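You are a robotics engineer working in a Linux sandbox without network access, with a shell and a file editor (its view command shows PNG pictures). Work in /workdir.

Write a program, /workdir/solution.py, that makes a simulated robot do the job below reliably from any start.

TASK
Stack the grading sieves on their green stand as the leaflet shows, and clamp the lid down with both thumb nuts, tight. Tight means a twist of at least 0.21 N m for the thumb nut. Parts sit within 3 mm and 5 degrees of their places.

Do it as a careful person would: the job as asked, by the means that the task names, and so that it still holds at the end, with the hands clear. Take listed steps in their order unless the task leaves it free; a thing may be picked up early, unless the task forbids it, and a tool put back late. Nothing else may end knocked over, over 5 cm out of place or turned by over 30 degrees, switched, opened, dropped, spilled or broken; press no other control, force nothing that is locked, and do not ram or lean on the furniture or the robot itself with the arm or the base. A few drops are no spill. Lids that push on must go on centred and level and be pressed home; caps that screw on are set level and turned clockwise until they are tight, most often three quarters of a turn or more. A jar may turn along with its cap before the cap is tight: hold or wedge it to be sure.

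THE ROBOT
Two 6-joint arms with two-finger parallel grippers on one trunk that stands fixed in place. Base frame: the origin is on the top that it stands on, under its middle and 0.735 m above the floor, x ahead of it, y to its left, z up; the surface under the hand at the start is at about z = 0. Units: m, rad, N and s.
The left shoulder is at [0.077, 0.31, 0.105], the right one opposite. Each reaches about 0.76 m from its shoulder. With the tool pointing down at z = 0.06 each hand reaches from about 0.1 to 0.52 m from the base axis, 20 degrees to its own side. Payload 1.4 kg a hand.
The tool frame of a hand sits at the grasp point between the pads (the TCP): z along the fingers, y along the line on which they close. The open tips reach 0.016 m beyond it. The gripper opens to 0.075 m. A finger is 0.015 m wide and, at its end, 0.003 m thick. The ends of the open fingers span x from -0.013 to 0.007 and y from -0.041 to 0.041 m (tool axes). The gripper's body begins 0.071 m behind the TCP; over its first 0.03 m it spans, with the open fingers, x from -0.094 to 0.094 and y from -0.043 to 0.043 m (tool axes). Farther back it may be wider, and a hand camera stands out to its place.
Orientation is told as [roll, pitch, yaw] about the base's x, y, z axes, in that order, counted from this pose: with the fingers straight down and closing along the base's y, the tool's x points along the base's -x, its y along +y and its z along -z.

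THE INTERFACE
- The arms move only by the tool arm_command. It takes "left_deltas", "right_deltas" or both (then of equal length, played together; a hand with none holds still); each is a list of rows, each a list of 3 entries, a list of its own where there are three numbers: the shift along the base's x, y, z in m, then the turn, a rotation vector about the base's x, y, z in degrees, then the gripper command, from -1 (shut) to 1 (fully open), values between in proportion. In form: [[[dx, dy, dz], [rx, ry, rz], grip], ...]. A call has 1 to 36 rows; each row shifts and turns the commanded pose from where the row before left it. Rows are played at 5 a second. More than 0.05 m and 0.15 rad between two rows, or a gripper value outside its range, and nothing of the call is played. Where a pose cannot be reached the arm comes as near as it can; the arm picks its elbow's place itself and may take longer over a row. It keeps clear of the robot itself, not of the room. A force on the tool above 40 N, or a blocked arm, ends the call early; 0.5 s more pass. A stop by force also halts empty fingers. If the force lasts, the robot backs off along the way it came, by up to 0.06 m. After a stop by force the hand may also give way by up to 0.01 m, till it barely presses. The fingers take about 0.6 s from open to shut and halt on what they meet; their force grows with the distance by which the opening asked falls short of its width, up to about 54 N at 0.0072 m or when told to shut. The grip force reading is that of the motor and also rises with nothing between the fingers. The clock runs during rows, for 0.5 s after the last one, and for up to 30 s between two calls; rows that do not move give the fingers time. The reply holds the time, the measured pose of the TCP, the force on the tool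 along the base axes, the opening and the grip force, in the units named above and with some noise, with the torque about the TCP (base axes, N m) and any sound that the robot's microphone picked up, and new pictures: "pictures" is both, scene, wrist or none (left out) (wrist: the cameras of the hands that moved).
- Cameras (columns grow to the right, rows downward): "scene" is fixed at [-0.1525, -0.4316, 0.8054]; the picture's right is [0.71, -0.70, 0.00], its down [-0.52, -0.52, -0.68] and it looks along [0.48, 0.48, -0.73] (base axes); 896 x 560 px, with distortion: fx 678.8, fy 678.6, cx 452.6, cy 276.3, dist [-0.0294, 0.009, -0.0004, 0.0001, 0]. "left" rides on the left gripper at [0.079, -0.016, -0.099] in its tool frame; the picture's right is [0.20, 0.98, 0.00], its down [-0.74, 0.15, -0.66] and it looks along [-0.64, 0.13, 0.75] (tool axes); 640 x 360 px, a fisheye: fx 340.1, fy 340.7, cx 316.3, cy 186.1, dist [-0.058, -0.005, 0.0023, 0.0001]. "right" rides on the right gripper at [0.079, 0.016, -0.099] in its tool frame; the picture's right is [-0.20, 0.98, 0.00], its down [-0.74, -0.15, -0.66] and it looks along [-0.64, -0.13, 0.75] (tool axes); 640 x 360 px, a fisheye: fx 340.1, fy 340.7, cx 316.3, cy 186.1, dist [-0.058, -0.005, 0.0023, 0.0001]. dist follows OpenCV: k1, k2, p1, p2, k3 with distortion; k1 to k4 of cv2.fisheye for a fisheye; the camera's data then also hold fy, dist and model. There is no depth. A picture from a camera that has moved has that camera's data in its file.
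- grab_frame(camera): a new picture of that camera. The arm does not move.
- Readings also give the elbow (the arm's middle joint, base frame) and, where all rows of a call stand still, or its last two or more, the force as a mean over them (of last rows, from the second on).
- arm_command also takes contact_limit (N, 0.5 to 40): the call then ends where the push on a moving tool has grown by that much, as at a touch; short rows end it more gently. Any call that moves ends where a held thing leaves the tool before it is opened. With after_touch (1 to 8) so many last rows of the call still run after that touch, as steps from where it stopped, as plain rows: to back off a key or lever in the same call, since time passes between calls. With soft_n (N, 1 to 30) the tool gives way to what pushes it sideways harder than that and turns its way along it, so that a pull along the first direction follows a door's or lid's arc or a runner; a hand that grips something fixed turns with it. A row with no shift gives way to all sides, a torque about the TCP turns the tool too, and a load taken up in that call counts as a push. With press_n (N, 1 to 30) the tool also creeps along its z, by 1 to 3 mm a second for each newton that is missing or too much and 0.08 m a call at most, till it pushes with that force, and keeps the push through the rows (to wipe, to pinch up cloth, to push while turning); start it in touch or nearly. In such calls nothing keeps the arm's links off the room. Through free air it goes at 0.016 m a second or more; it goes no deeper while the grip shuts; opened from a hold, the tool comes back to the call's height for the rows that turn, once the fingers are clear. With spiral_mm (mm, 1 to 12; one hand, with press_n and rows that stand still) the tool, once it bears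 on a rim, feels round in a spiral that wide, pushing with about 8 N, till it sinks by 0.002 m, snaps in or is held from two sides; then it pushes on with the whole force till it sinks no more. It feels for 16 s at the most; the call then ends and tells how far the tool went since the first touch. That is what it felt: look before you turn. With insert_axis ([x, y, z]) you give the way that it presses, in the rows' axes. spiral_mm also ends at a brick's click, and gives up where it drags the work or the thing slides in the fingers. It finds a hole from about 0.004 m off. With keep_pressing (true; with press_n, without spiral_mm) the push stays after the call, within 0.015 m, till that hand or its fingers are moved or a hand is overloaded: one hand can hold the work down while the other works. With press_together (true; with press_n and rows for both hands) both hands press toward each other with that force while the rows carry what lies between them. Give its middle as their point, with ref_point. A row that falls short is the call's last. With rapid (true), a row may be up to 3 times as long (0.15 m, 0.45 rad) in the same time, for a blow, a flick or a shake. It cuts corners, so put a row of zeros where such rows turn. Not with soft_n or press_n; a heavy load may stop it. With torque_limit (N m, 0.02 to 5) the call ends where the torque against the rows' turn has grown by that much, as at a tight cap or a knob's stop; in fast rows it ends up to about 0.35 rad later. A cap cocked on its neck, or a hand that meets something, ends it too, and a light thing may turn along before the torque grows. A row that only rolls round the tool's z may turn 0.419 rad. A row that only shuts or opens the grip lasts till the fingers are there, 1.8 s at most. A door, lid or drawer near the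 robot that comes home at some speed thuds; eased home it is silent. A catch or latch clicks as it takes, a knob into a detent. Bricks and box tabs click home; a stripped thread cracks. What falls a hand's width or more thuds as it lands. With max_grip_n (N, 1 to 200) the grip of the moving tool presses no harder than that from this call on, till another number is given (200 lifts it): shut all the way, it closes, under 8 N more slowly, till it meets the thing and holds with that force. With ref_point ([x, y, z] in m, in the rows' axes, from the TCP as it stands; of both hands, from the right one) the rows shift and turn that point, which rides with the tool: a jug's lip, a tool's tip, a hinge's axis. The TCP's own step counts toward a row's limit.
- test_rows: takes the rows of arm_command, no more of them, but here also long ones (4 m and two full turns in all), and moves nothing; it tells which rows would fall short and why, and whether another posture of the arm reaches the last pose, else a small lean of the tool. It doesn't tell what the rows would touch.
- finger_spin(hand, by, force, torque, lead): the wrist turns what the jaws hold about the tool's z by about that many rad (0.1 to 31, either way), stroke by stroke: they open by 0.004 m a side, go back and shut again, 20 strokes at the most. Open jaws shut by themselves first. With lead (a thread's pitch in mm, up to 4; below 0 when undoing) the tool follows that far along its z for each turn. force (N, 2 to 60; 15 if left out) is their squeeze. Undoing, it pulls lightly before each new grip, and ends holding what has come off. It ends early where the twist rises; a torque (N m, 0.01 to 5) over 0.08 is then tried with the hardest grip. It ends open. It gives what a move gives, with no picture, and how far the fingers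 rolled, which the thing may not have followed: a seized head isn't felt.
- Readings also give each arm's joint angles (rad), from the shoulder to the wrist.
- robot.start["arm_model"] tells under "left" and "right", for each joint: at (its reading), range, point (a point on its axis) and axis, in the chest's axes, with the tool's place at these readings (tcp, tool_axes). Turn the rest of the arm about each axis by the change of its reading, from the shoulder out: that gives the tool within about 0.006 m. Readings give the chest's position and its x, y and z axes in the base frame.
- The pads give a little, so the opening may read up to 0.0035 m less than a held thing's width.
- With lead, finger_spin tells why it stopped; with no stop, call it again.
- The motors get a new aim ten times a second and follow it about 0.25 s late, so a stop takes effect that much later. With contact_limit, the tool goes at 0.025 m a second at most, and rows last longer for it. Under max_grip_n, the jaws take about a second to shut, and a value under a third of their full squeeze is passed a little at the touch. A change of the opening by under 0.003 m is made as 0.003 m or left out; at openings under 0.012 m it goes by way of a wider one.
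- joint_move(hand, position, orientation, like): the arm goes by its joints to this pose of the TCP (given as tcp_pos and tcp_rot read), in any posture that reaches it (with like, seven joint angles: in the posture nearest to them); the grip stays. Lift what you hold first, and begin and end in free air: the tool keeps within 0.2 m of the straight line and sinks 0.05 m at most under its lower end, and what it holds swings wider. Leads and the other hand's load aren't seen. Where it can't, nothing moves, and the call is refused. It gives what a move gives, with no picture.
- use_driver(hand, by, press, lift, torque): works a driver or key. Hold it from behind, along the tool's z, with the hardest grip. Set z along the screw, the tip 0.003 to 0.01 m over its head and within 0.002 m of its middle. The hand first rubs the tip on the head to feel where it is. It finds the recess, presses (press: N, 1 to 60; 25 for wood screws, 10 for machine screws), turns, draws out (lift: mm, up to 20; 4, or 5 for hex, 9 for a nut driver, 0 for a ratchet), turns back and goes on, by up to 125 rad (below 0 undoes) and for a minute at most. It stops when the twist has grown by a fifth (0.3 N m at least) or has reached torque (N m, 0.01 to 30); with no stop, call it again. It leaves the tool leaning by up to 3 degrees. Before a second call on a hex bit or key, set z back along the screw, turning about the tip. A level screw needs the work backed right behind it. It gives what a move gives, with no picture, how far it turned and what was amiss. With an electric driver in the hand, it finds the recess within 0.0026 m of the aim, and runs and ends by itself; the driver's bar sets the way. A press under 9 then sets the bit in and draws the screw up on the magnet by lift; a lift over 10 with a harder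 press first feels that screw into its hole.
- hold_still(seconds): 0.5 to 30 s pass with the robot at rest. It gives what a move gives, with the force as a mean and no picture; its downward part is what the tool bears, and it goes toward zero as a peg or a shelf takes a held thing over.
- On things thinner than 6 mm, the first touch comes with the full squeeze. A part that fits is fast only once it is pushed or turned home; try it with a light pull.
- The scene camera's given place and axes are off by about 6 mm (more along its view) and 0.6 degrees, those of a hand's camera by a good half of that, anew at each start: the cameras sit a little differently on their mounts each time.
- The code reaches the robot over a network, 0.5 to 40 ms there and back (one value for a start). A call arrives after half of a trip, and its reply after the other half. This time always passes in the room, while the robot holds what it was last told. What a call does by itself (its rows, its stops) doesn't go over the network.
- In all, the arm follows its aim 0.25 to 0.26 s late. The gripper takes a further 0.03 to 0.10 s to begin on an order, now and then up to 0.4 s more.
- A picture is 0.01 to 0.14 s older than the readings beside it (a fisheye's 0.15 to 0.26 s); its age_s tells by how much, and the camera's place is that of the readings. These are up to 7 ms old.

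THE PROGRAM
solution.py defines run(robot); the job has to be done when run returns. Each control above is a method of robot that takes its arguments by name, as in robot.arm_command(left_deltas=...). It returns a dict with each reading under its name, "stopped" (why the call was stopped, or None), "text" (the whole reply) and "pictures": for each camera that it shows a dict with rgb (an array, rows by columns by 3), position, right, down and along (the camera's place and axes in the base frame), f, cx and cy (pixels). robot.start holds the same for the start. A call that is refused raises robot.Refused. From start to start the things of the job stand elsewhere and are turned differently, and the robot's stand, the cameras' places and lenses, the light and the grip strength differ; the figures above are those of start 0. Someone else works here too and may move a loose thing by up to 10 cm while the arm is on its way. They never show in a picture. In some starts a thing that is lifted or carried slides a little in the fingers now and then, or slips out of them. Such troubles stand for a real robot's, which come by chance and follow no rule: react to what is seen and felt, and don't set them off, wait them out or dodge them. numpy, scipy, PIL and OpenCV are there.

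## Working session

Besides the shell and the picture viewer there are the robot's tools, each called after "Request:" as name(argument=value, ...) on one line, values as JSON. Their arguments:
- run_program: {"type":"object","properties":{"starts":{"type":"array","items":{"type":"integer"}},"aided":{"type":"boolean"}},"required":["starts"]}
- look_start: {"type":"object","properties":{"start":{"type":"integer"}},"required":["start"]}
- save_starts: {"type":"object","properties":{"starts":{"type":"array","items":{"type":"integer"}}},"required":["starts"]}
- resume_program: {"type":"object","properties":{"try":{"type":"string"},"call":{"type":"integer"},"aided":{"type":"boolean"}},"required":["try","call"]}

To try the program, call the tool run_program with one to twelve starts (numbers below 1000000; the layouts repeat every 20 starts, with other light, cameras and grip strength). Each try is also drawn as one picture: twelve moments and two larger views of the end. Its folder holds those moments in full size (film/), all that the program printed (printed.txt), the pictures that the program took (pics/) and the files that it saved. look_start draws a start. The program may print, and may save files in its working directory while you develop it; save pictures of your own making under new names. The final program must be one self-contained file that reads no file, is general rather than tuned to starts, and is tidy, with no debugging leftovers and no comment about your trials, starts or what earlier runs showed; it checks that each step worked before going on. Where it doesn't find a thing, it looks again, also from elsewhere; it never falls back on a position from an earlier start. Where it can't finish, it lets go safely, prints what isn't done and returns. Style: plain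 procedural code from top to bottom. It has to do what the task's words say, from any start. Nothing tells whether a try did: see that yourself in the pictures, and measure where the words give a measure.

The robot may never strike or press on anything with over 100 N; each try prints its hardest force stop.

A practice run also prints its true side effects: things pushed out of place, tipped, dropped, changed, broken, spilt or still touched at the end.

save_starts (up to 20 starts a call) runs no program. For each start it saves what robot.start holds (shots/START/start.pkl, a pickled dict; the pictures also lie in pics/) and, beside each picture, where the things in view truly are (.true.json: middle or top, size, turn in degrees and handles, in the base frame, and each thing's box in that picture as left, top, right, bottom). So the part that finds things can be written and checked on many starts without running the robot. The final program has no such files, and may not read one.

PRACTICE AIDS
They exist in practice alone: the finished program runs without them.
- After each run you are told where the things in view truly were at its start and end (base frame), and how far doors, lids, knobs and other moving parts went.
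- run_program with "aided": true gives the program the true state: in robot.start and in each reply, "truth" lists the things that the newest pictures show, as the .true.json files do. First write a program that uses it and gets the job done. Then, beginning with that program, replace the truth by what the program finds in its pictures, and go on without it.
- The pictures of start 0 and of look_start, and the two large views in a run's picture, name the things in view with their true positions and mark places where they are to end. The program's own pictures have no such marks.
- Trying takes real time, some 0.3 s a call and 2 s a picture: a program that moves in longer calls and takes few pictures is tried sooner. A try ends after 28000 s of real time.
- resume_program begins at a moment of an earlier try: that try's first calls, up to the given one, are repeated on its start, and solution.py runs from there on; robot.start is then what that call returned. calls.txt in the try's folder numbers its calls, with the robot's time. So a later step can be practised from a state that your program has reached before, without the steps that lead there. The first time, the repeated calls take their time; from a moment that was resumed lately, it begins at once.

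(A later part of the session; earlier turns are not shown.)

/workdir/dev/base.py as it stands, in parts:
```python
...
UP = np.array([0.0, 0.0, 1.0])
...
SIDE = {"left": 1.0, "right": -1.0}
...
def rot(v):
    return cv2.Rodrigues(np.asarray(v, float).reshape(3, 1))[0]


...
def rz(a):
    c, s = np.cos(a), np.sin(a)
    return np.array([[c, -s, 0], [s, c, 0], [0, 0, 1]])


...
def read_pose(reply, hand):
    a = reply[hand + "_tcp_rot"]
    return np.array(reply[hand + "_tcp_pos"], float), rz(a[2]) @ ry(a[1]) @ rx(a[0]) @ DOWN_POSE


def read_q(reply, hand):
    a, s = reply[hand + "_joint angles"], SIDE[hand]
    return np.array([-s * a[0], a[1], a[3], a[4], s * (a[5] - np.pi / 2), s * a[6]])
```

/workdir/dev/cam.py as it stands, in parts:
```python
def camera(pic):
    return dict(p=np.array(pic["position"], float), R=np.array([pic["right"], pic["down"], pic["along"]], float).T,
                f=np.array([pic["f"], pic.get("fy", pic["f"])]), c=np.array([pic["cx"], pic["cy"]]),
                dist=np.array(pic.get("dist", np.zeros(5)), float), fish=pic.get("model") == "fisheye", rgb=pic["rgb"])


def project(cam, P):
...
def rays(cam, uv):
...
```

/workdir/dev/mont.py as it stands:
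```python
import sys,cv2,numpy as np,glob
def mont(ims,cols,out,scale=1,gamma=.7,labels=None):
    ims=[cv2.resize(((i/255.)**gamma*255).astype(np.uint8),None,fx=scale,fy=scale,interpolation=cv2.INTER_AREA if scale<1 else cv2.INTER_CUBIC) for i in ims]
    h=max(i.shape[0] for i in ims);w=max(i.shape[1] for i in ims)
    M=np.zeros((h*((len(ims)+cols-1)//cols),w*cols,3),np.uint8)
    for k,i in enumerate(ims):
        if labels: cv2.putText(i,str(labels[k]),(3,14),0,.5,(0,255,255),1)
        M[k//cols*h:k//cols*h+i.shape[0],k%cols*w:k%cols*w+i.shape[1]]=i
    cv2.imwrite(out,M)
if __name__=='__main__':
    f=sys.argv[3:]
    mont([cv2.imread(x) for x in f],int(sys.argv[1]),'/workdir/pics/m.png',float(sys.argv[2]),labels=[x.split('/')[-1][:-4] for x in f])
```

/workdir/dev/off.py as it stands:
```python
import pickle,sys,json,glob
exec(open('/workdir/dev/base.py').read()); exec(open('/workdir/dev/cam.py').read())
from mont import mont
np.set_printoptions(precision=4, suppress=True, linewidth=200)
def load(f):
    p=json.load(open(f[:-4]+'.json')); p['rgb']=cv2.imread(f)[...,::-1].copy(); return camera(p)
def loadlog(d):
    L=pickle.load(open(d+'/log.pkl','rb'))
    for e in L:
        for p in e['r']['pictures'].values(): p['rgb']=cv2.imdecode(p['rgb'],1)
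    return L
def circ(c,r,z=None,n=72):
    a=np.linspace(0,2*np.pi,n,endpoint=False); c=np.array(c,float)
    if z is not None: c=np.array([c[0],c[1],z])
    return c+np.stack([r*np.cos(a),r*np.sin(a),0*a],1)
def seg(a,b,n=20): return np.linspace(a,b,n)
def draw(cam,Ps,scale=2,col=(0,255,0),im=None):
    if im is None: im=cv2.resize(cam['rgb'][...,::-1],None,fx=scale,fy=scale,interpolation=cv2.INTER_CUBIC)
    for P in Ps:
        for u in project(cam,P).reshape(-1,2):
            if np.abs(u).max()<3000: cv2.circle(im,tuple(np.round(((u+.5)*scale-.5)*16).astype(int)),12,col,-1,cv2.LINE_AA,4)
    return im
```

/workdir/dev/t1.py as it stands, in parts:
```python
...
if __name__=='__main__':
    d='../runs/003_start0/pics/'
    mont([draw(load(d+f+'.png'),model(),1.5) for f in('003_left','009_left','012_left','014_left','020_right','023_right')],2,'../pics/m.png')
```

View /workdir/pics/m.png

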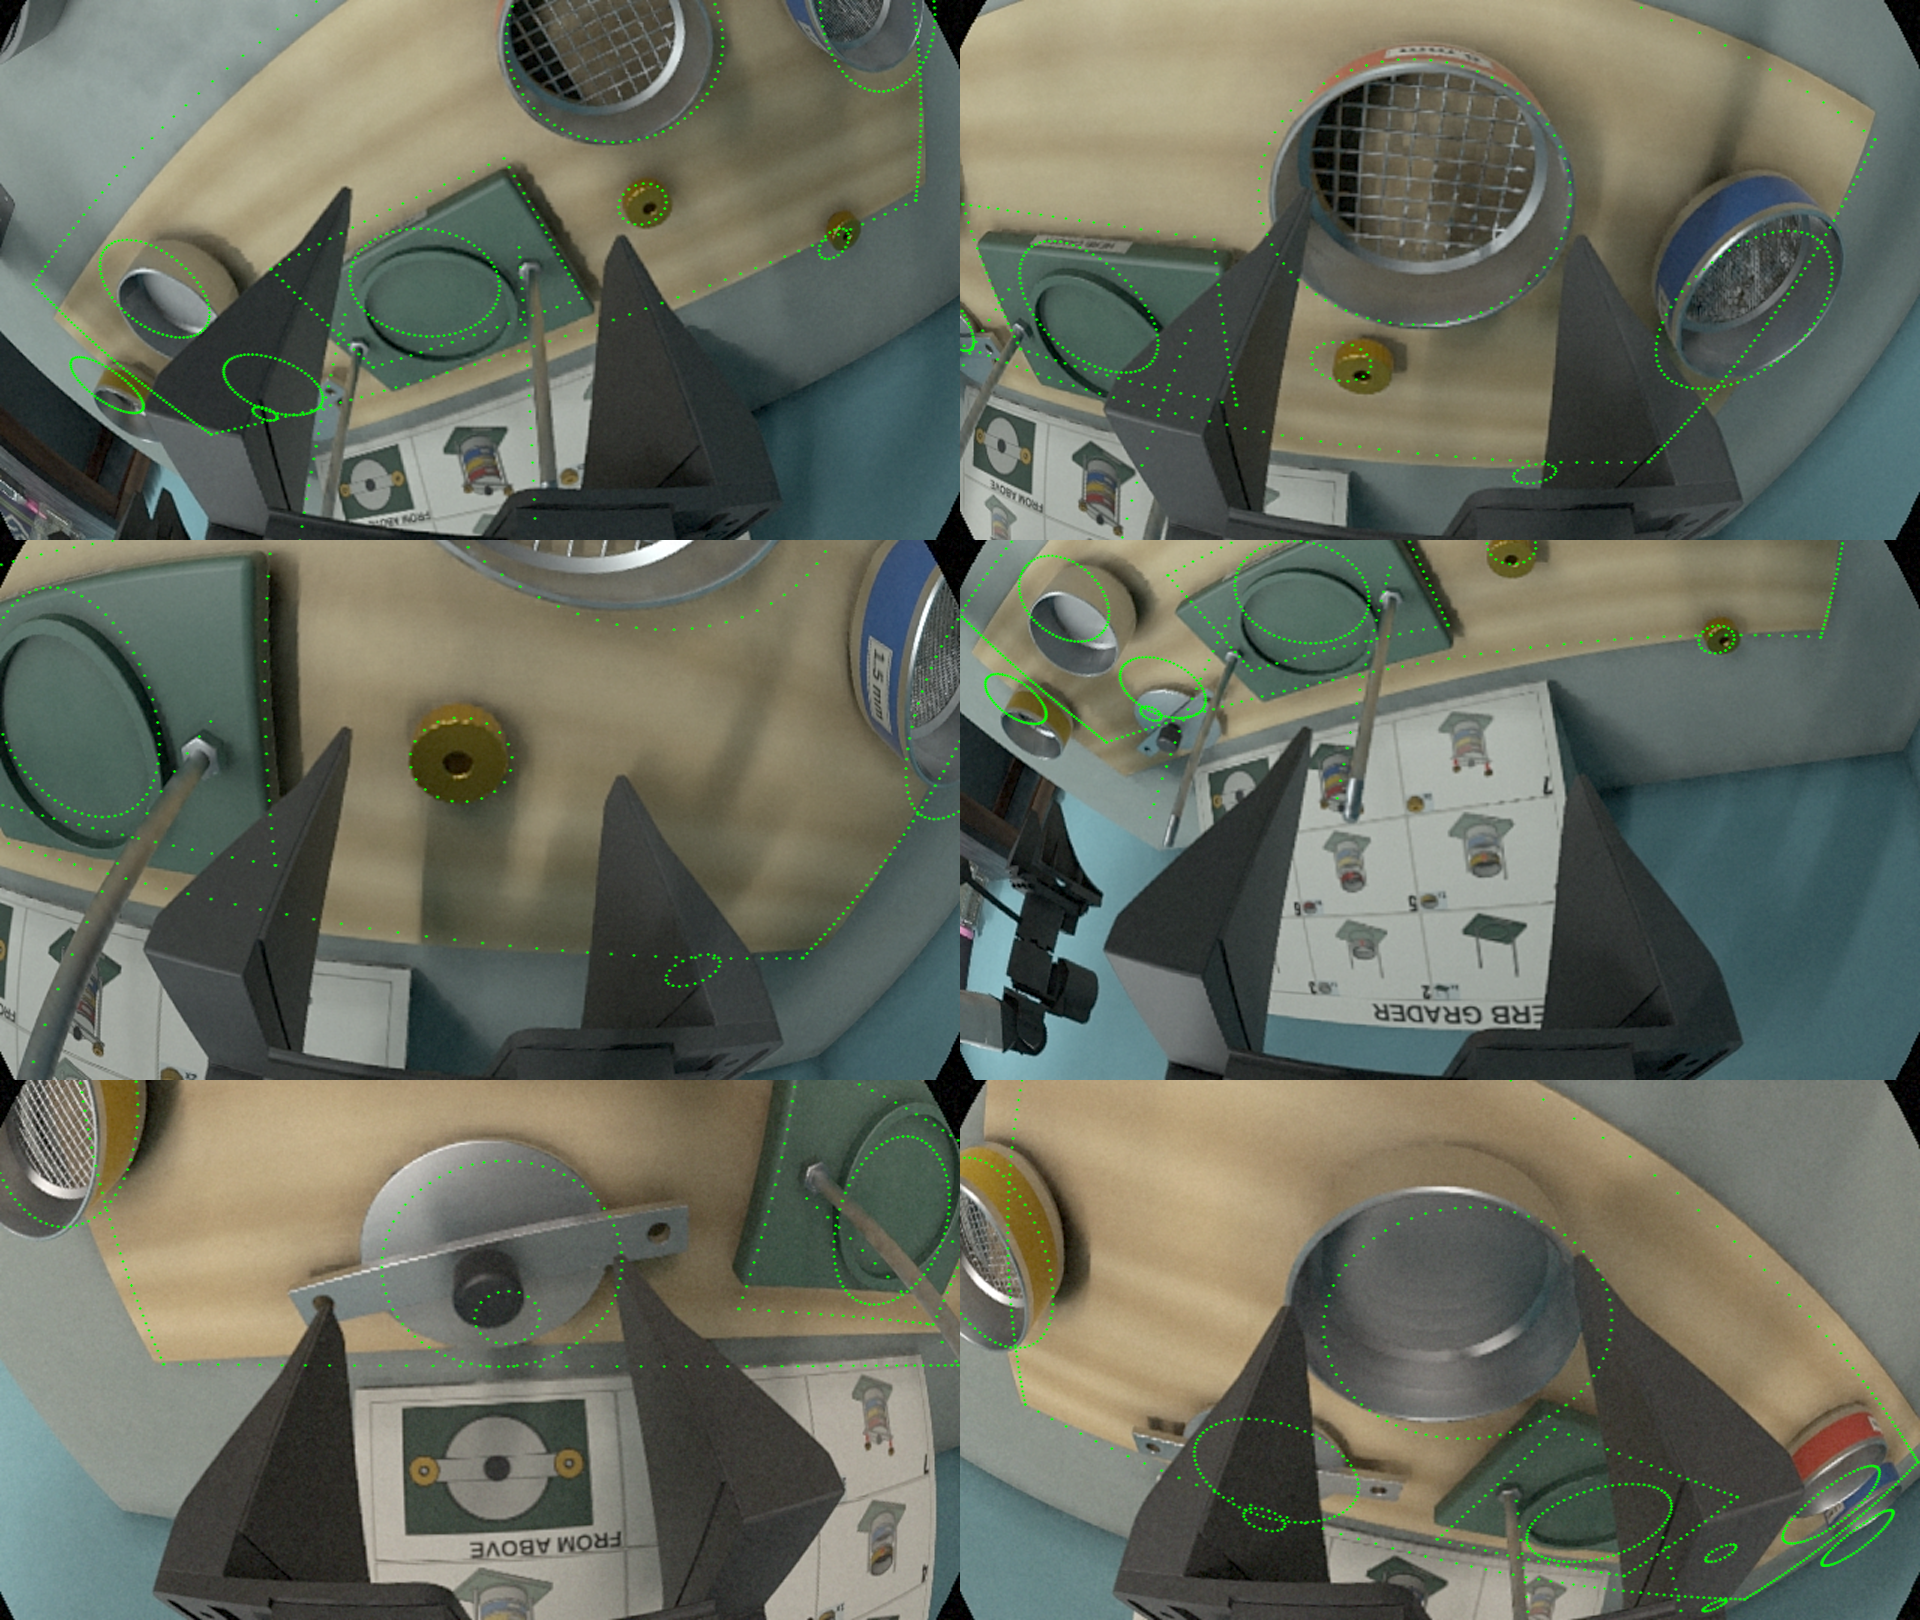

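```bash
cd /workdir/dev; cat > fit0.py <<'E'
from off import *
from scipy.ndimage import gaussian_filter1d, maximum_filter1d
def features(rgb):
    L=np.log(cv2.GaussianBlur(rgb.astype(np.float32),(0,0),0.8)+12)
    return np.dstack([L[...,0]-L[...,2],L[...,1]-L[...,0],L.mean(2)])
def moved(cam,x,pivot):
    r=rot(x[3:6]); return {**cam,'R':r@cam['R'],'p':pivot+r@(cam['p']-pivot)+x[:3]}
def ring(c,r,n=60,R=np.eye(3)):
    a=np.linspace(0,2*np.pi,n,endpoint=False); o=np.stack([np.cos(a),np.sin(a),0*a],1)@R.T
    return np.array(c)+r*o, np.cross(R[:,2],o), o
def box(eye,c,yaw,half,z0,z1,step=.008,inset=.004):
    P,T,O=[],[],[]
    for k in range(4):
        o=rz(yaw+k*np.pi/2)[:,0];t=np.cross(UP,o);a,b=half[k%2],half[1-k%2]
        m=np.array([c[0],c[1],0])+o*a
        s=np.linspace(-b+inset,b-inset,int(2*b/step))
        P.append(m+s[:,None]*t+UP*(z0 if (eye-m)@o>0 else z1));T.append(np.tile(t,(len(s),1)));O.append(np.tile(o,(len(s),1)))
    return np.vstack(P),np.vstack(T),np.vstack(O)
def sides(eye,c,r,z0,z1,n):
    d=np.array([c[0]-eye[0],c[1]-eye[1],0]);d/=np.linalg.norm(d);o=np.cross(UP,d)
    z=np.linspace(z0,z1,n)[:,None]*UP+[c[0],c[1],0]
    return np.vstack([z+o*r,z-o*r]),np.tile(UP,(2*n,1)),np.repeat([o,-o],n,0)
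def align(cam,model,x0,sig,reaches=(40,14,6,3),mask=None,seed=0,mean=None):
    """model(x)->(cam,[(P,T,O,kind)])"""
    F=features(cam['rgb']);x=np.array(x0,float);sig=np.array(sig,float);rng=np.random.default_rng(seed)
    mean=x.copy() if mean is None else mean
    def px(x):
        c,parts=model(x);return project(c,np.vstack([p[0] for p in parts]))
    cov=np.diag(sig**2)
    for reach in reaches:
        c,parts=model(x);P,T,O=[np.vstack([p[i] for p in parts]) for i in range(3)]
        K=np.vstack([np.tile(p[3],(len(p[0]),1)) for p in parts]);pid=np.concatenate([np.full(len(p[0]),i) for i,p in enumerate(parts)])
        u=project(c,P);t=project(c,P+T*1e-4)-u;t/=np.linalg.norm(t,axis=1)[:,None]+1e-12;n=t[:,::-1]*[1,-1]
        n*=np.sign(((project(c,P+O*1e-4)-u)*n).sum(1))[:,None]
        h,w=F.shape[:2];ok=(u>2).all(1)&(u<[w-3,h-3]).all(1)&((P-c['p'])@c['R'][:,2]>0)
        J=np.stack([((px(x+np.eye(len(x))[i]*1e-5)-u)*n).sum(1)/1e-5 for i in range(len(x))],1)
        ok&=np.abs(J).max(1)<2e4
        u,n,t,J,K,pid=u[ok],n[ok],t[ok],J[ok],K[ok],pid[ok]
        s=np.arange(-reach-2,reach+2.01,.5)
        prof=0
        for a in(-1.2,0,1.2):
            g=(u[:,None]+s[None,:,None]*n[:,None]+a*t[:,None]).astype(np.float32)
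            prof=prof+cv2.remap(F,g[...,0],g[...,1],cv2.INTER_LINEAR,borderMode=cv2.BORDER_REPLICATE)/3
        d=prof[:,4:]-prof[:,:-4];s=s[2:-2]
        typed=np.abs(K).sum(1)>0
        E=np.where(typed[:,None],(d*K[:,None]).sum(2),np.linalg.norm(d*[1,1,.6],axis=2))
        if mask is not None:
            g=(u[:,None]+s[None,:,None]*n[:,None]).astype(np.float32)
            E=E*(cv2.remap(mask,g[...,0],g[...,1],cv2.INTER_NEAREST,borderValue=1)==0)
        peak=np.zeros_like(E);pk=(E[:,1:-1]>E[:,:-2])&(E[:,1:-1]>=E[:,2:])&(E[:,1:-1]>.05)
        peak[:,1:-1]=np.where(pk,np.minimum(E[:,1:-1]/.2,1),0)
        off=np.zeros_like(E);off[:,1:-1]=np.where(pk,.25*(E[:,:-2]-E[:,2:])/np.minimum(E[:,:-2]-2*E[:,1:-1]+E[:,2:],-1e-9),0)
        dx=np.zeros(len(x))
        if reach>8:
            C=cov.copy();m=dx
            for blur in np.geomspace(reach/5,1.5,6):
                S=gaussian_filter1d(maximum_filter1d(peak,int(2*blur)|1,axis=1),blur*1.4,axis=1);S[:,[0,-1]]=0
                X=rng.multivariate_normal(m,C,1500);X[0]=m
                idx=np.clip(np.round((X@J.T-s[0])*2).astype(int),0,len(s)-1)
                sc=S[np.arange(len(u)),idx].sum(1)-1.0*(((x+X-mean)/sig)**2).sum(1)
                top=X[np.argsort(-sc)[:40]];m=top[:15].mean(0);C=np.cov(top.T)*1.3
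            dx=m
        for wid in(3,2,1.5,1.2,1,1):
            r=s[None]+off-(J@dx)[:,None];W=peak*np.exp(-.5*(r/(wid*1.5))**2);k=W.argmax(1);i=np.arange(len(u))
            r=r[i,k];W=peak[i,k]/(1+(r/wid)**2)**2
            H=(J*W[:,None]).T@J/1.0+np.diag(1/sig**2)
            dx=dx+np.linalg.solve(H,(J*W[:,None]).T@r/1.0-(x+dx-mean)/sig**2)
        x=x+dx;cov=np.diag(sig**2)*.08
    return x,dict(J=J,r=r,W=W,pid=pid,u=u,n=n,cov=np.linalg.inv(H),hit=u+n*(s[k]+off[i,k])[:,None])
def finger_mask(rgb):
    L=cv2.GaussianBlur(rgb.astype(np.float32),(0,0),1.5)
    m=((L.max(2)<85)&(L.max(2)-L.min(2)<.22*L.max(2)+3)).astype(np.uint8)
    m=cv2.morphologyEx(m,cv2.MORPH_OPEN,np.ones((5,5)))
    return cv2.dilate(m,np.ones((7,7)))
WOOD=(-1,0,0);GREEN=(.3,-.8,0);STEEL=(1,0,0);ANY=(0,0,0)
E
cat > t2.py <<'E'
from fit0 import *
L=loadlog('../runs/003_start0')
def parts(eye,g):
    o=[box(eye,(.351,.096),0,(.15,.4),0,.009,.01)+(WOOD,),box(eye,(.391,.096),0,(.0625,.09),.009,.021,.005)+(GREEN,)]
    for c in([.281,-.074],[.303,.426],[.337,-.286],[.281,.266]): o.append(ring(c+[.051],.0505,40)+(STEEL,))
    return o
ims=[];out=[]
for e in L:
    for h,p in e['r']['pictures'].items():
        cam=camera(p)
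        tcp,R=read_pose(e['last'],h) if h!='scene' else (cam['p'],np.eye(3))
        def model(x):
            c=moved(cam,x,tcp);return c,parts(c['p'],0)
        x,I=align(cam,model,np.zeros(6),[.006]*3+[.05 if h!='scene' else .01]*3,(50,20,6,3),finger_mask(cam['rgb']) if h!='scene' else None)
        c=moved(cam,x,tcp);out.append((e['tag'],h,c,x,read_q(e['last'],h) if h!='scene' else None,tcp,R))
        print(e['tag'],h,np.round(x[:3]*1e3,1),np.round(np.degrees(x[3:]),1),'tool',np.round(np.degrees(R.T@x[3:]),1),'n',len(I['W']),round(I['W'].sum()),'sd',np.round(np.sqrt(np.diag(I['cov']))[:3]*1e3,1),np.round(np.degrees(out[-1][4])) if h!='scene' else '')
        if h!='scene': ims.append(draw(c,[q[0] for q in parts(c['p'],0)],1))
mont(ims[:12],3,'../pics/m.png');pickle.dump(out,open('cams0.pkl','wb'))
E
time python3 t2.py
```

```text
0 left [ 0.7 -0.7 -0.7] [ 1.   2.7 -4. ] tool [2.  2.7 3.7] n 412 86 sd [1.  0.6 1.2] [ -8. -14.  93.  88.  -8. -30.]
1 left [3.1 1.7 0.5] [ 1.3  3.3 -4.2] tool [1.3 3.4 4.1] n 419 95 sd [0.6 0.6 0.8] [-27.  -1.  95.  83.  -1. -13.]
2 left [ 4.5  6.5 -0.4] [ 1.   3.4 -4.5] tool [0.2 3.5 4.5] n 393 78 sd [0.3 0.4 0.4] [-35.   7.  96.  77.  -0.  15.]
3 scene [ 0.1  8.2 -0.1] [ 0.1  0.6 -0.4] tool [ 0.1  0.6 -0.4] n 502 206 sd [1.5 1.3 1.9] 
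3 left [2.6 5.2 0.2] [ 1.6  3.8 -4.7] tool [-1.6  3.8  4.7] n 331 53 sd [0.3 0.5 0.3] [-36.  17.  90.  74.   0.  36.]
4 left [ 3.5  3.4 -1.5] [ 0.7  3.3 -4.9] tool [0.7 3.4 4.8] n 395 73 sd [0.5 0.4 0.5] [-32.   5.  94.  78.   0.  11.]
5 left [-0.5 -0.9  1.4] [ 0.5  2.8 -4.6] tool [-0.5  2.8  4.6] n 316 38 sd [0.6 0.5 1. ] [-11.  -0. 104.  77.   0.  10.]
6 left [ 1.2 -2.6  1.8] [ 0.4  3.  -4.5] tool [-0.4  2.9  4.5] n 317 50 sd [0.3 0.4 0.4] [ -7.  -2. 116.  67.   1.   7.]
7 left [ 0.2 -1.6  1.6] [ 0.5  3.  -4.3] tool [-0.4  3.   4.3] n 260 41 sd [0.9 0.8 0.8] [-7. 16. 94. 70.  0.  7.]
8 left [  2.    1.7 -10.2] [ 1.3 -1.  -2.2] tool [-1.3 -1.   2.2] n 165 19 sd [1.5 1.4 1.8] [-8. 23. 93. 64.  0.  8.]
9 left [-0.1 -2.5 -1. ] [ 0.3  3.1 -4.5] tool [0.1 3.1 4.5] n 273 51 sd [1.  0.8 0.5] [-6.  8. 93. 75.  0.  6.]
10 left [-10.4   5.2   1.3] [ 2.1  1.6 -3.3] tool [0.4 2.5 3.5] n 328 93 sd [1.4 0.8 1.3] [-10.  -8.  86.  79.  -8. -17.]
11 scene [ 0.2  8.6 -0.2] [ 0.   0.6 -0.4] tool [ 0.   0.6 -0.4] n 502 247 sd [1.4 1.3 1.8] 
11 left [-3.9  6.1 -3. ] [ 2.5  1.7 -4.1] tool [0.3 2.7 4.3] n 214 72 sd [1.5 0.8 1.7] [-21.   8.  70.  76.  -2.  -4.]
12 left [ 1.1 -0.   1. ] [ 1.3 -1.5 -1.5] tool [-0.3 -1.3  2.1] n 19 1 sd [5.8 6.  5.9] [-36.   5.  76.  62.  16.  20.]
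12 left [-11.7  -1.7   0.7] [ 1.2  1.3 -4.5] tool [0.9 1.3 4.6] n 185 55 sd [3.9 5.6 4.1] [ 13. -12.  86.  81.  -6. -12.]
20 right [ 4.8  8.1 -4.4] [ 0.8 -4.4 -2.3] tool [ 1.6 -4.2  2.2] n 270 55 sd [0.6 0.4 0.6] [19. 17. 81. 79.  1. 10.]
21 right [ 2.3  0.2 -4. ] [ 2.5 -4.6 -1.2] tool [-1.5 -5.   1.2] n 171 44 sd [0.7 0.6 0.3] [ 25.  39.  58.  83.   0. -13.]
22 scene [-0.1  9.2  0.5] [-0.   0.6 -0.4] tool [-0.   0.6 -0.4] n 502 261 sd [1.3 1.3 1.7] 
22 right [-0.5 -2.5 -2.3] [ 3.6 -5.1 -0.5] tool [-2.4 -5.7  0.5] n 133 44 sd [0.6 0.7 0.3] [ 25.  48.  47.  85.   0. -13.]
23 right [ 2.9 12.7 -5.7] [ 1.4 -3.6 -2.5] tool [ 0.5 -3.8  2.4] n 354 70 sd [0.4 0.3 0.3] [38. 19. 81. 80.  0. -9.]
24 right [ 4.   6.8 -3.2] [ 3.  -3.  -1.9] tool [-0.4 -4.2  1.9] n 447 45 sd [0.5 0.7 0.5] [44. 13. 98. 69.  0. -5.]
real	0m3.766s
user	0m5.767s
sys	0m0.328s
```

View /workdir/pics/m.png

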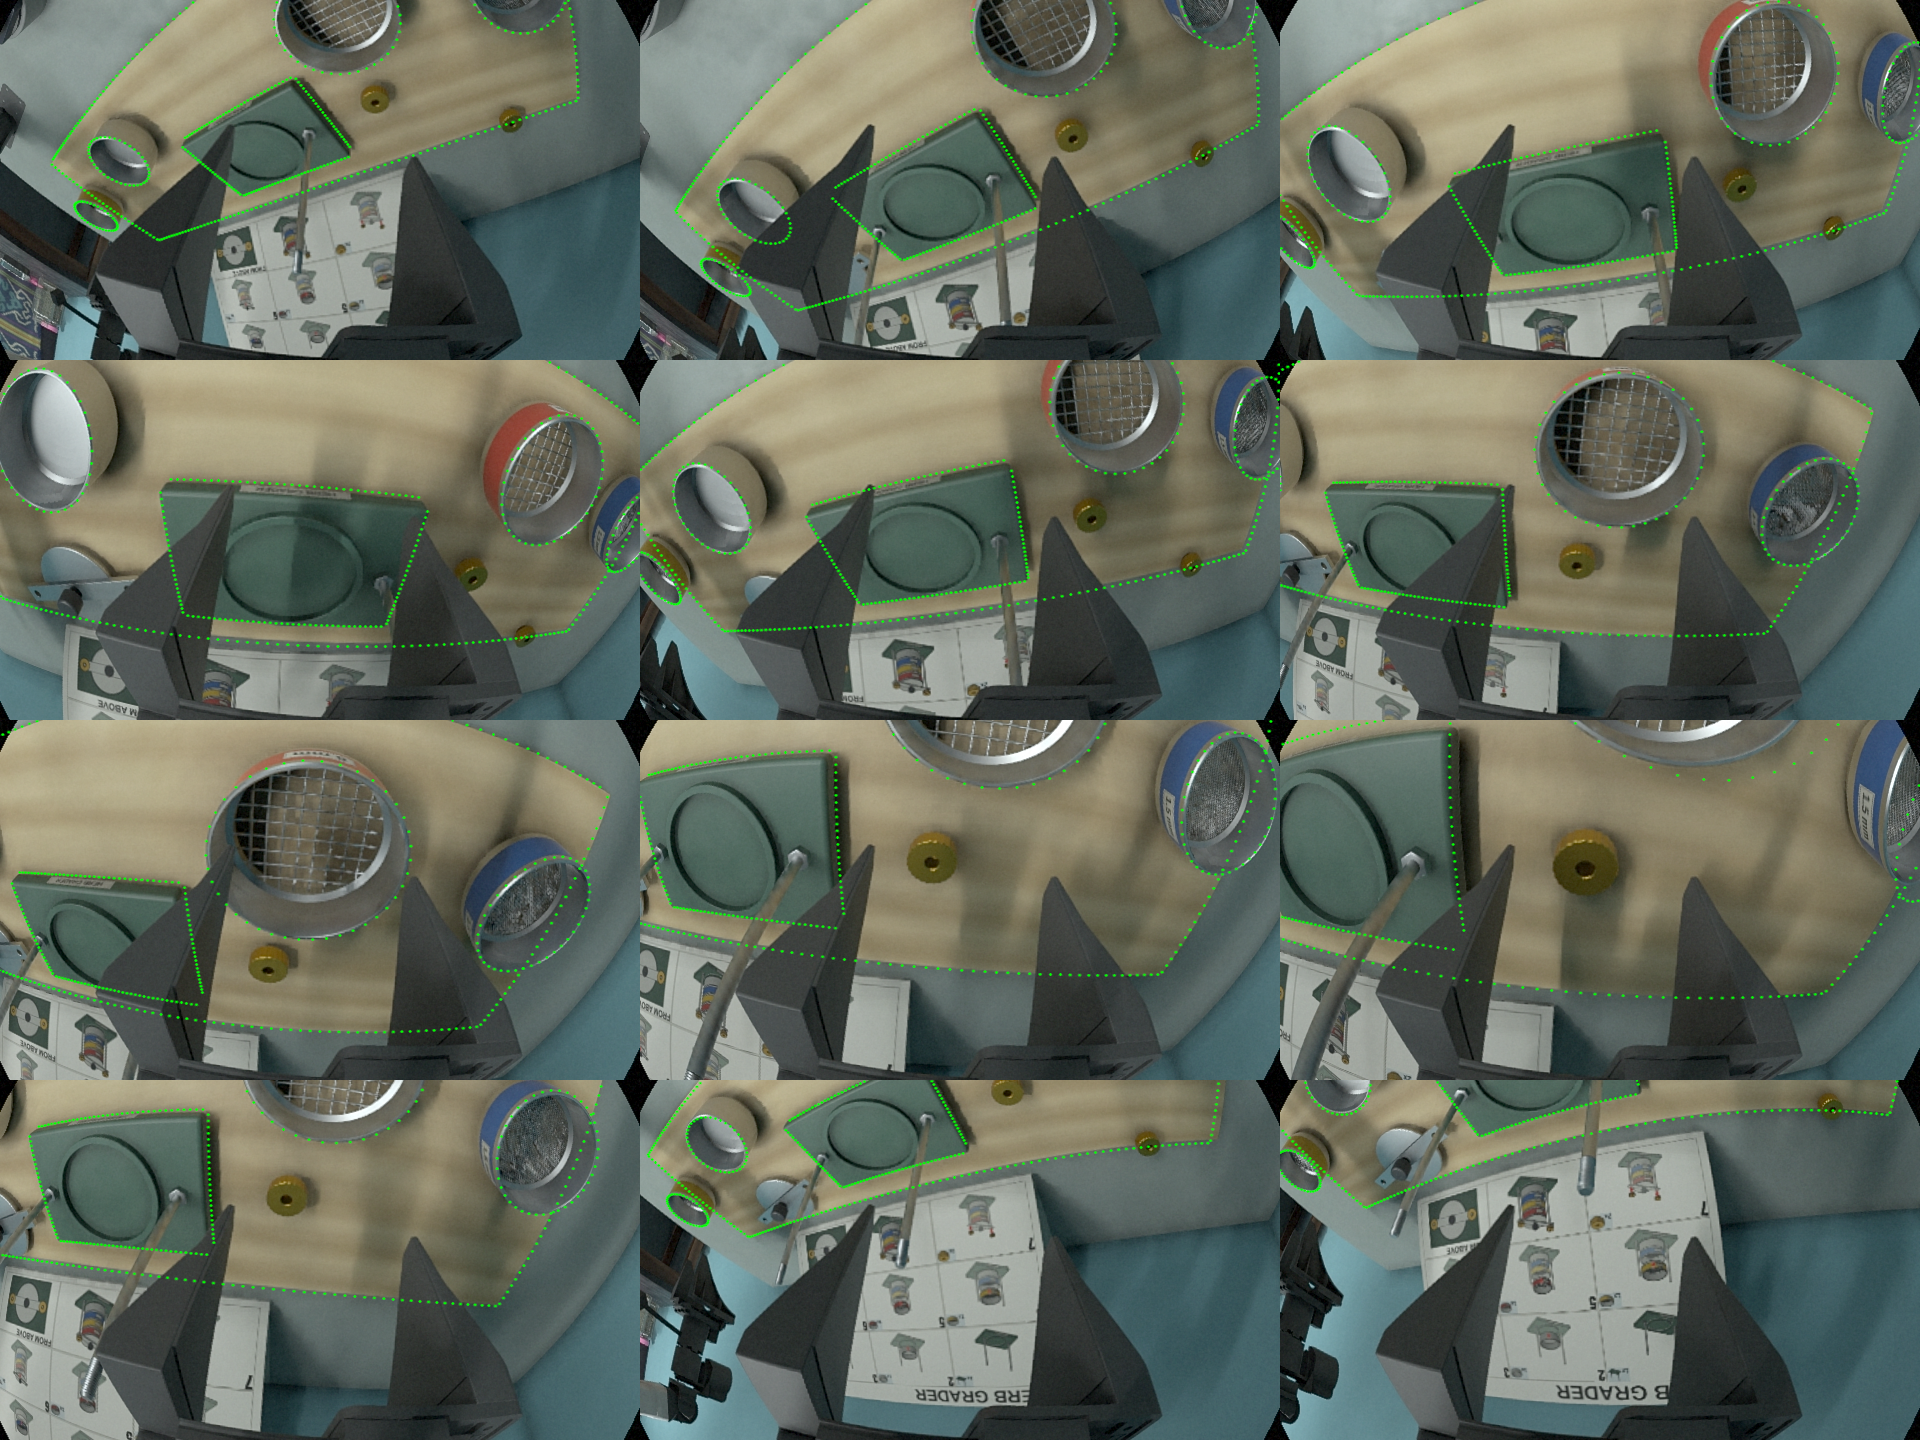

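```bash
cd /workdir/dev; cat > t3.py <<'E'
from fit0 import *
d='../runs/003_start0/pics/'
def crop(f,x,y,w,h,s):
    im=cv2.imread(d+f+'.png')[y:y+h,x:x+w]
    im=cv2.resize(im,None,fx=s,fy=s,interpolation=cv2.INTER_CUBIC)
    im=(np.clip(im/150.,0,1)**.8*255).astype(np.uint8)
    for u in range((x//20+1)*20,x+w,20):
        for v in range((y//20+1)*20,y+h,20): cv2.circle(im,(int((u-x+.5)*s),int((v-y+.5)*s)),1,(0,0,255),-1)
        cv2.putText(im,str(u),(int((u-x+.5)*s)-12,10),0,.35,(0,0,255),1)
    for v in range((y//20+1)*20,y+h,20): cv2.putText(im,str(v),(0,int((v-y+.5)*s)+3),0,.35,(0,0,255),1)
    return im
a=np.hstack([crop('016_left',85,110,165,250,3.5),crop('016_left',375,110,160,250,3.5),crop('017_left',225,110,200,250,3.5)])
cv2.imwrite('../pics/m.png',a)
E
python3 t3.py
```

```text
(no output)
```

View /workdir/pics/m.png

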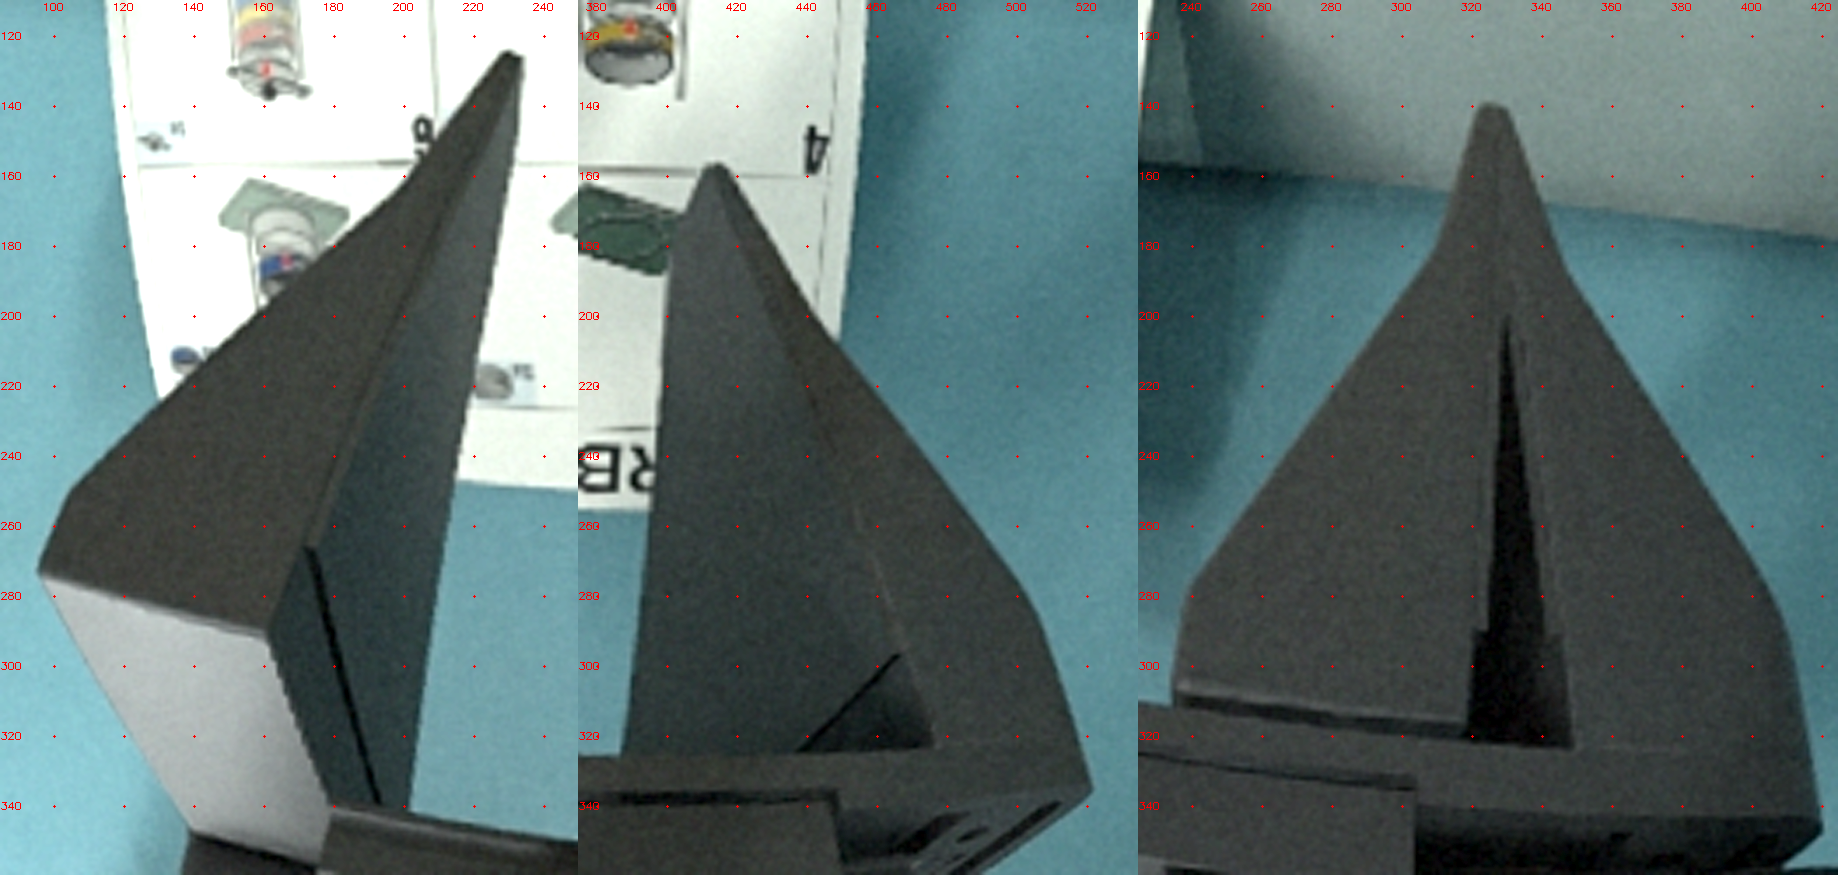

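```bash
cd /workdir/dev; cat > t4.py <<'E'
from fit0 import *
L=loadlog('../runs/003_start0')
def toolcam(last,pic,h):
    c=camera(pic);p,R=read_pose(last,h);return {**c,'p':R.T@(c['p']-p),'R':R.T@c['R']}
e=[e for e in L if 'left' in e['r']['pictures']][-1]
c=toolcam(e['last'],e['r']['pictures']['left'],'left');print(c['p'],c['R'].T,e['last']['left_opening'])
for s,a,b in[(-1,(228.5,124.5),(323.5,139.5)),(-1,(234,126),(326,139.5)),(-1,(200,162),(309,183)),(-1,(104.5,249),(239.5,277)),(-1,(95.5,273),(234.5,306)),(-1,(161,291),(319,316)),(1,(417,157),(329,140)),(1,(437,194),(348,188)),(1,(506,285),(409,284)),(1,(521.5,335),(420,345)),(1,(477,323),(349.5,323))]:
    r=least_squares(lambda X:np.r_[project(c,X+[0,s*.0375,0])-a,project(c,X)-b],[0,0,0.]);print(s,np.round(r.x*1e3,1),np.round(r.fun,1))
for s in range(20):
    d=pickle.load(open(f'../shots/{s}/start.pkl','rb'))
    if s<6:
      for h in SIDE:
        c=toolcam(d,d['pictures'][h],h);print(s,h,c['p'],c['R'][:,2],c['f'],c['c'],c['dist'],d[h+'_opening'])
E
python3 t4.py
```

```text
[ 0.0786 -0.0165 -0.0985] [[ 0.2042  0.979   0.0007]
 [-0.7374  0.1543 -0.6576]
 [-0.6438  0.1338  0.7534]] 0.0
-1 [ 8.   1.  12.2] [ 0.  -0.1 -0.   0.1]
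-1 [ 5.4  2.7 16.1] [ 0.1 -0.7 -0.1  0.7]
-1 [  6.3  -3.8 -12. ] [-0.3  1.9  0.3 -1.9]
-1 [  8.1 -20.8 -54.1] [ 0.1 -0.4 -0.1  0.4]
-1 [  7.2 -21.  -61.6] [-0.1  0.3  0.  -0.2]
-1 [  8.7  -1.3 -62.4] [ 0.  -0.1 -0.   0.1]
1 [ 8.9  3.  11.3] [-0.  0.  0. -0.]
1 [ 0.3 12.1 -2.8] [-0.7  4.4  0.7 -4. ]
1 [  7.   24.8 -49.6] [ 0.   0.7  0.  -0.6]
1 [  6.9  25.  -68.6] [ 0.   0.2 -0.  -0.1]
1 [  8.9   6.  -63.7] [-0.  -0.1 -0.   0.1]
0 left [ 0.0777 -0.0164 -0.099 ] [-0.6426  0.1334  0.7545] [340.1 340.7] [316.3 186.1] [-0.058  -0.005   0.0023  0.0001] 0.075
0 right [ 0.0788  0.0159 -0.0988] [-0.6433 -0.1325  0.7539] [340.1 340.7] [316.3 186.1] [-0.058  -0.005   0.0023  0.0001] 0.075
1 left [ 0.0796 -0.0171 -0.0988] [-0.6418  0.1358  0.7548] [340.1 340.7] [316.3 186.1] [-0.058  -0.005   0.0023  0.0001] 0.0749
1 right [ 0.0793  0.0164 -0.0988] [-0.6416 -0.1324  0.7557] [340.1 340.7] [316.3 186.1] [-0.058  -0.005   0.0023  0.0001] 0.0749
2 left [ 0.0786 -0.0175 -0.0985] [-0.6427  0.1332  0.7544] [340.1 340.7] [316.3 186.1] [-0.058  -0.005   0.0023  0.0001] 0.075
2 right [ 0.0792  0.016  -0.0987] [-0.6427 -0.1336  0.7544] [340.1 340.7] [316.3 186.1] [-0.058  -0.005   0.0023  0.0001] 0.075
3 left [ 0.0798 -0.0167 -0.0987] [-0.6427  0.133   0.7546] [340.1 340.7] [316.3 186.1] [-0.058  -0.005   0.0023  0.0001] 0.075
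3 right [ 0.0796  0.0166 -0.0987] [-0.6433 -0.1342  0.7537] [340.1 340.7] [316.3 186.1] [-0.058  -0.005   0.0023  0.0001] 0.075
4 left [ 0.0797 -0.016  -0.0986] [-0.6424  0.1332  0.7547] [340.1 340.7] [316.3 186.1] [-0.058  -0.005   0.0023  0.0001] 0.0749
4 right [ 0.0791  0.0167 -0.0985] [-0.6436 -0.1336  0.7535] [340.1 340.7] [316.3 186.1] [-0.058  -0.005   0.0023  0.0001] 0.0749
5 left [ 0.0785 -0.0156 -0.0986] [-0.6439  0.1323  0.7536] [340.1 340.7] [316.3 186.1] [-0.058  -0.005   0.0023  0.0001] 0.0751
5 right [ 0.0785  0.0165 -0.0989] [-0.6439 -0.1336  0.7534] [340.1 340.7] [316.3 186.1] [-0.058  -0.005   0.0023  0.0001] 0.0751
```

```bash
cd /workdir/dev; cat > t5.py <<'E'
from fit0 import *
def nominal(h,pic):
    s=SIDE[h];c=camera(pic);al=np.array([-.6428,s*.1334,.7543]);al/=np.linalg.norm(al);r=np.array([s*.2032,.9791,0]);r-=al*(r@al);r/=np.linalg.norm(r)
    return {**c,'p':np.array([.079,-s*.0165,-.0987]),'R':np.array([r,np.cross(al,r),al]).T}
g0=np.array([7,1.5,11, 7,5.8,-11, 7,22,-50, -8,0,10, -60,2,-55.])*1e-3
def fingers(g,op):
    A,B,C,D,E=g.reshape(5,3);o=[]
    for s in(1,-1):
        m=np.array([1,s,1]);off=np.array([0,s*op/2,0])
        for a,b,out,n in((A,B,1,8),(B,C,1,18),(D,E,-1,18)):
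            if out<0 and op<.03: continue
            P=np.linspace(a,b,n+2)[1:-1]*m+off;o.append((P,np.tile((b-a)*m/np.linalg.norm(b-a),(n,1)),np.tile([0,s*out,0],(n,1)),(0,0,1)))
    return o
D=[]
for s in range(20):
    d=pickle.load(open(f'../shots/{s}/start.pkl','rb'))
    for h in SIDE: D.append((nominal(h,d['pictures'][h]),.075,len(D)))
L=loadlog('../runs/003_start0');e=[e for e in L if 'left' in e['r']['pictures']][-1]
D.append((nominal('left',e['r']['pictures']['left']),0,0))
g=g0.copy();X=np.zeros((40,6))
for it in range(4):
    obs=[]
    for c,op,k in D:
        f=lambda x:(moved(c,x,c['p']),fingers(g,op))
        x,I=align(c,f,X[k]*0,[.003]*3+[.005]*3,(24,10,4) if it else (30,14))
        if op>0: X[k]=x
        obs.append((I['pid'],I['hit'],I['W']>(.25 if it>1 else .02)))
    def res(v):
        g=v[:15];r=[(g-g0)/np.tile([.004,.004,.001],5)*.3,v[15:]/np.tile([.002]*3+[.004]*3,40)]
        for (c,op,k),(pid,hit,ok) in zip(D,obs):
            cc=moved(c,v[15+6*k:21+6*k],c['p']);ry_=rays(cc,hit[ok]);F=fingers(g,op)
            N=np.array([np.cross(p[0][0]-cc['p'],p[0][-1]-cc['p']) for p in F]);N/=np.linalg.norm(N,axis=1)[:,None]
            r.append((ry_*N[pid[ok]]).sum(1)*340/.5)
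        return np.concatenate(r)
    r=least_squares(res,np.r_[g,X.ravel()],loss='soft_l1',max_nfev=6,x_scale=.003);g=r.x[:15];X=r.x[15:].reshape(40,6)
    print(np.round(g*1e3,1),np.std(r.fun[255:])*.5,len(r.fun),X.std(0),X.mean(0))
print(np.round(X[:4]*1e3,1))
mont([draw(moved(c,X[k],c['p']),[p[0] for p in fingers(g,op)],1) for c,op,k in D[:5]+D[-1:]],3,'../pics/m.png')
E
time python3 t5.py
```

```text
[  7.2   1.6  11.1   7.    6.3 -11.9   7.3  21.7 -50.1  -7.9  -0.2   9.9 -60.3   2.2 -54.7] 0.6460922154962512 3427 [0.003  0.0019 0.0031 0.003  0.0012 0.0017] [ 0.0003  0.0006 -0.0021 -0.0022 -0.0033  0.0005]
[  7.4   1.9  11.2   6.9   6.3 -11.9   7.3  21.6 -50.2  -7.9  -0.3   9.9 -60.3   2.2 -54.7] 0.4962364093766284 3445 [0.003  0.0018 0.0031 0.0028 0.0012 0.0017] [ 0.0003  0.0006 -0.0018 -0.0027 -0.0041  0.0004]
[  8.3   1.2  11.1   8.4   6.  -15.5   8.4  20.6 -50.5  -5.2  -1.4   7.7 -60.6   2.  -54.6] 0.30093782067450614 3296 [0.0029 0.0016 0.0032 0.0033 0.0016 0.0016] [ 0.      0.0006 -0.0014 -0.0026 -0.003  -0.0001]
[  8.6   1.7  11.    8.6   6.1 -13.8   8.7  21.1 -50.   -4.5  -1.4   9.8 -63.5   2.4 -54.8] 0.21930249344227054 3348 [0.0029 0.0016 0.0032 0.0037 0.0028 0.0031] [ 0.0001  0.0002  0.0002 -0.0041  0.0001 -0.0026]
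[[ 0.3 -2.2 -0.8 -2.   0.7  2.9]
 [-5.8 -1.3  4.9 -1.1 -2.1 -3.8]
 [-1.8  3.1  2.4 -0.8 -2.6 -2.5]
 [ 5.1 -0.5 -5.9 -6.9 -4.7 -4.4]]
real	0m51.404s
user	0m58.181s
sys	0m0.280s
```

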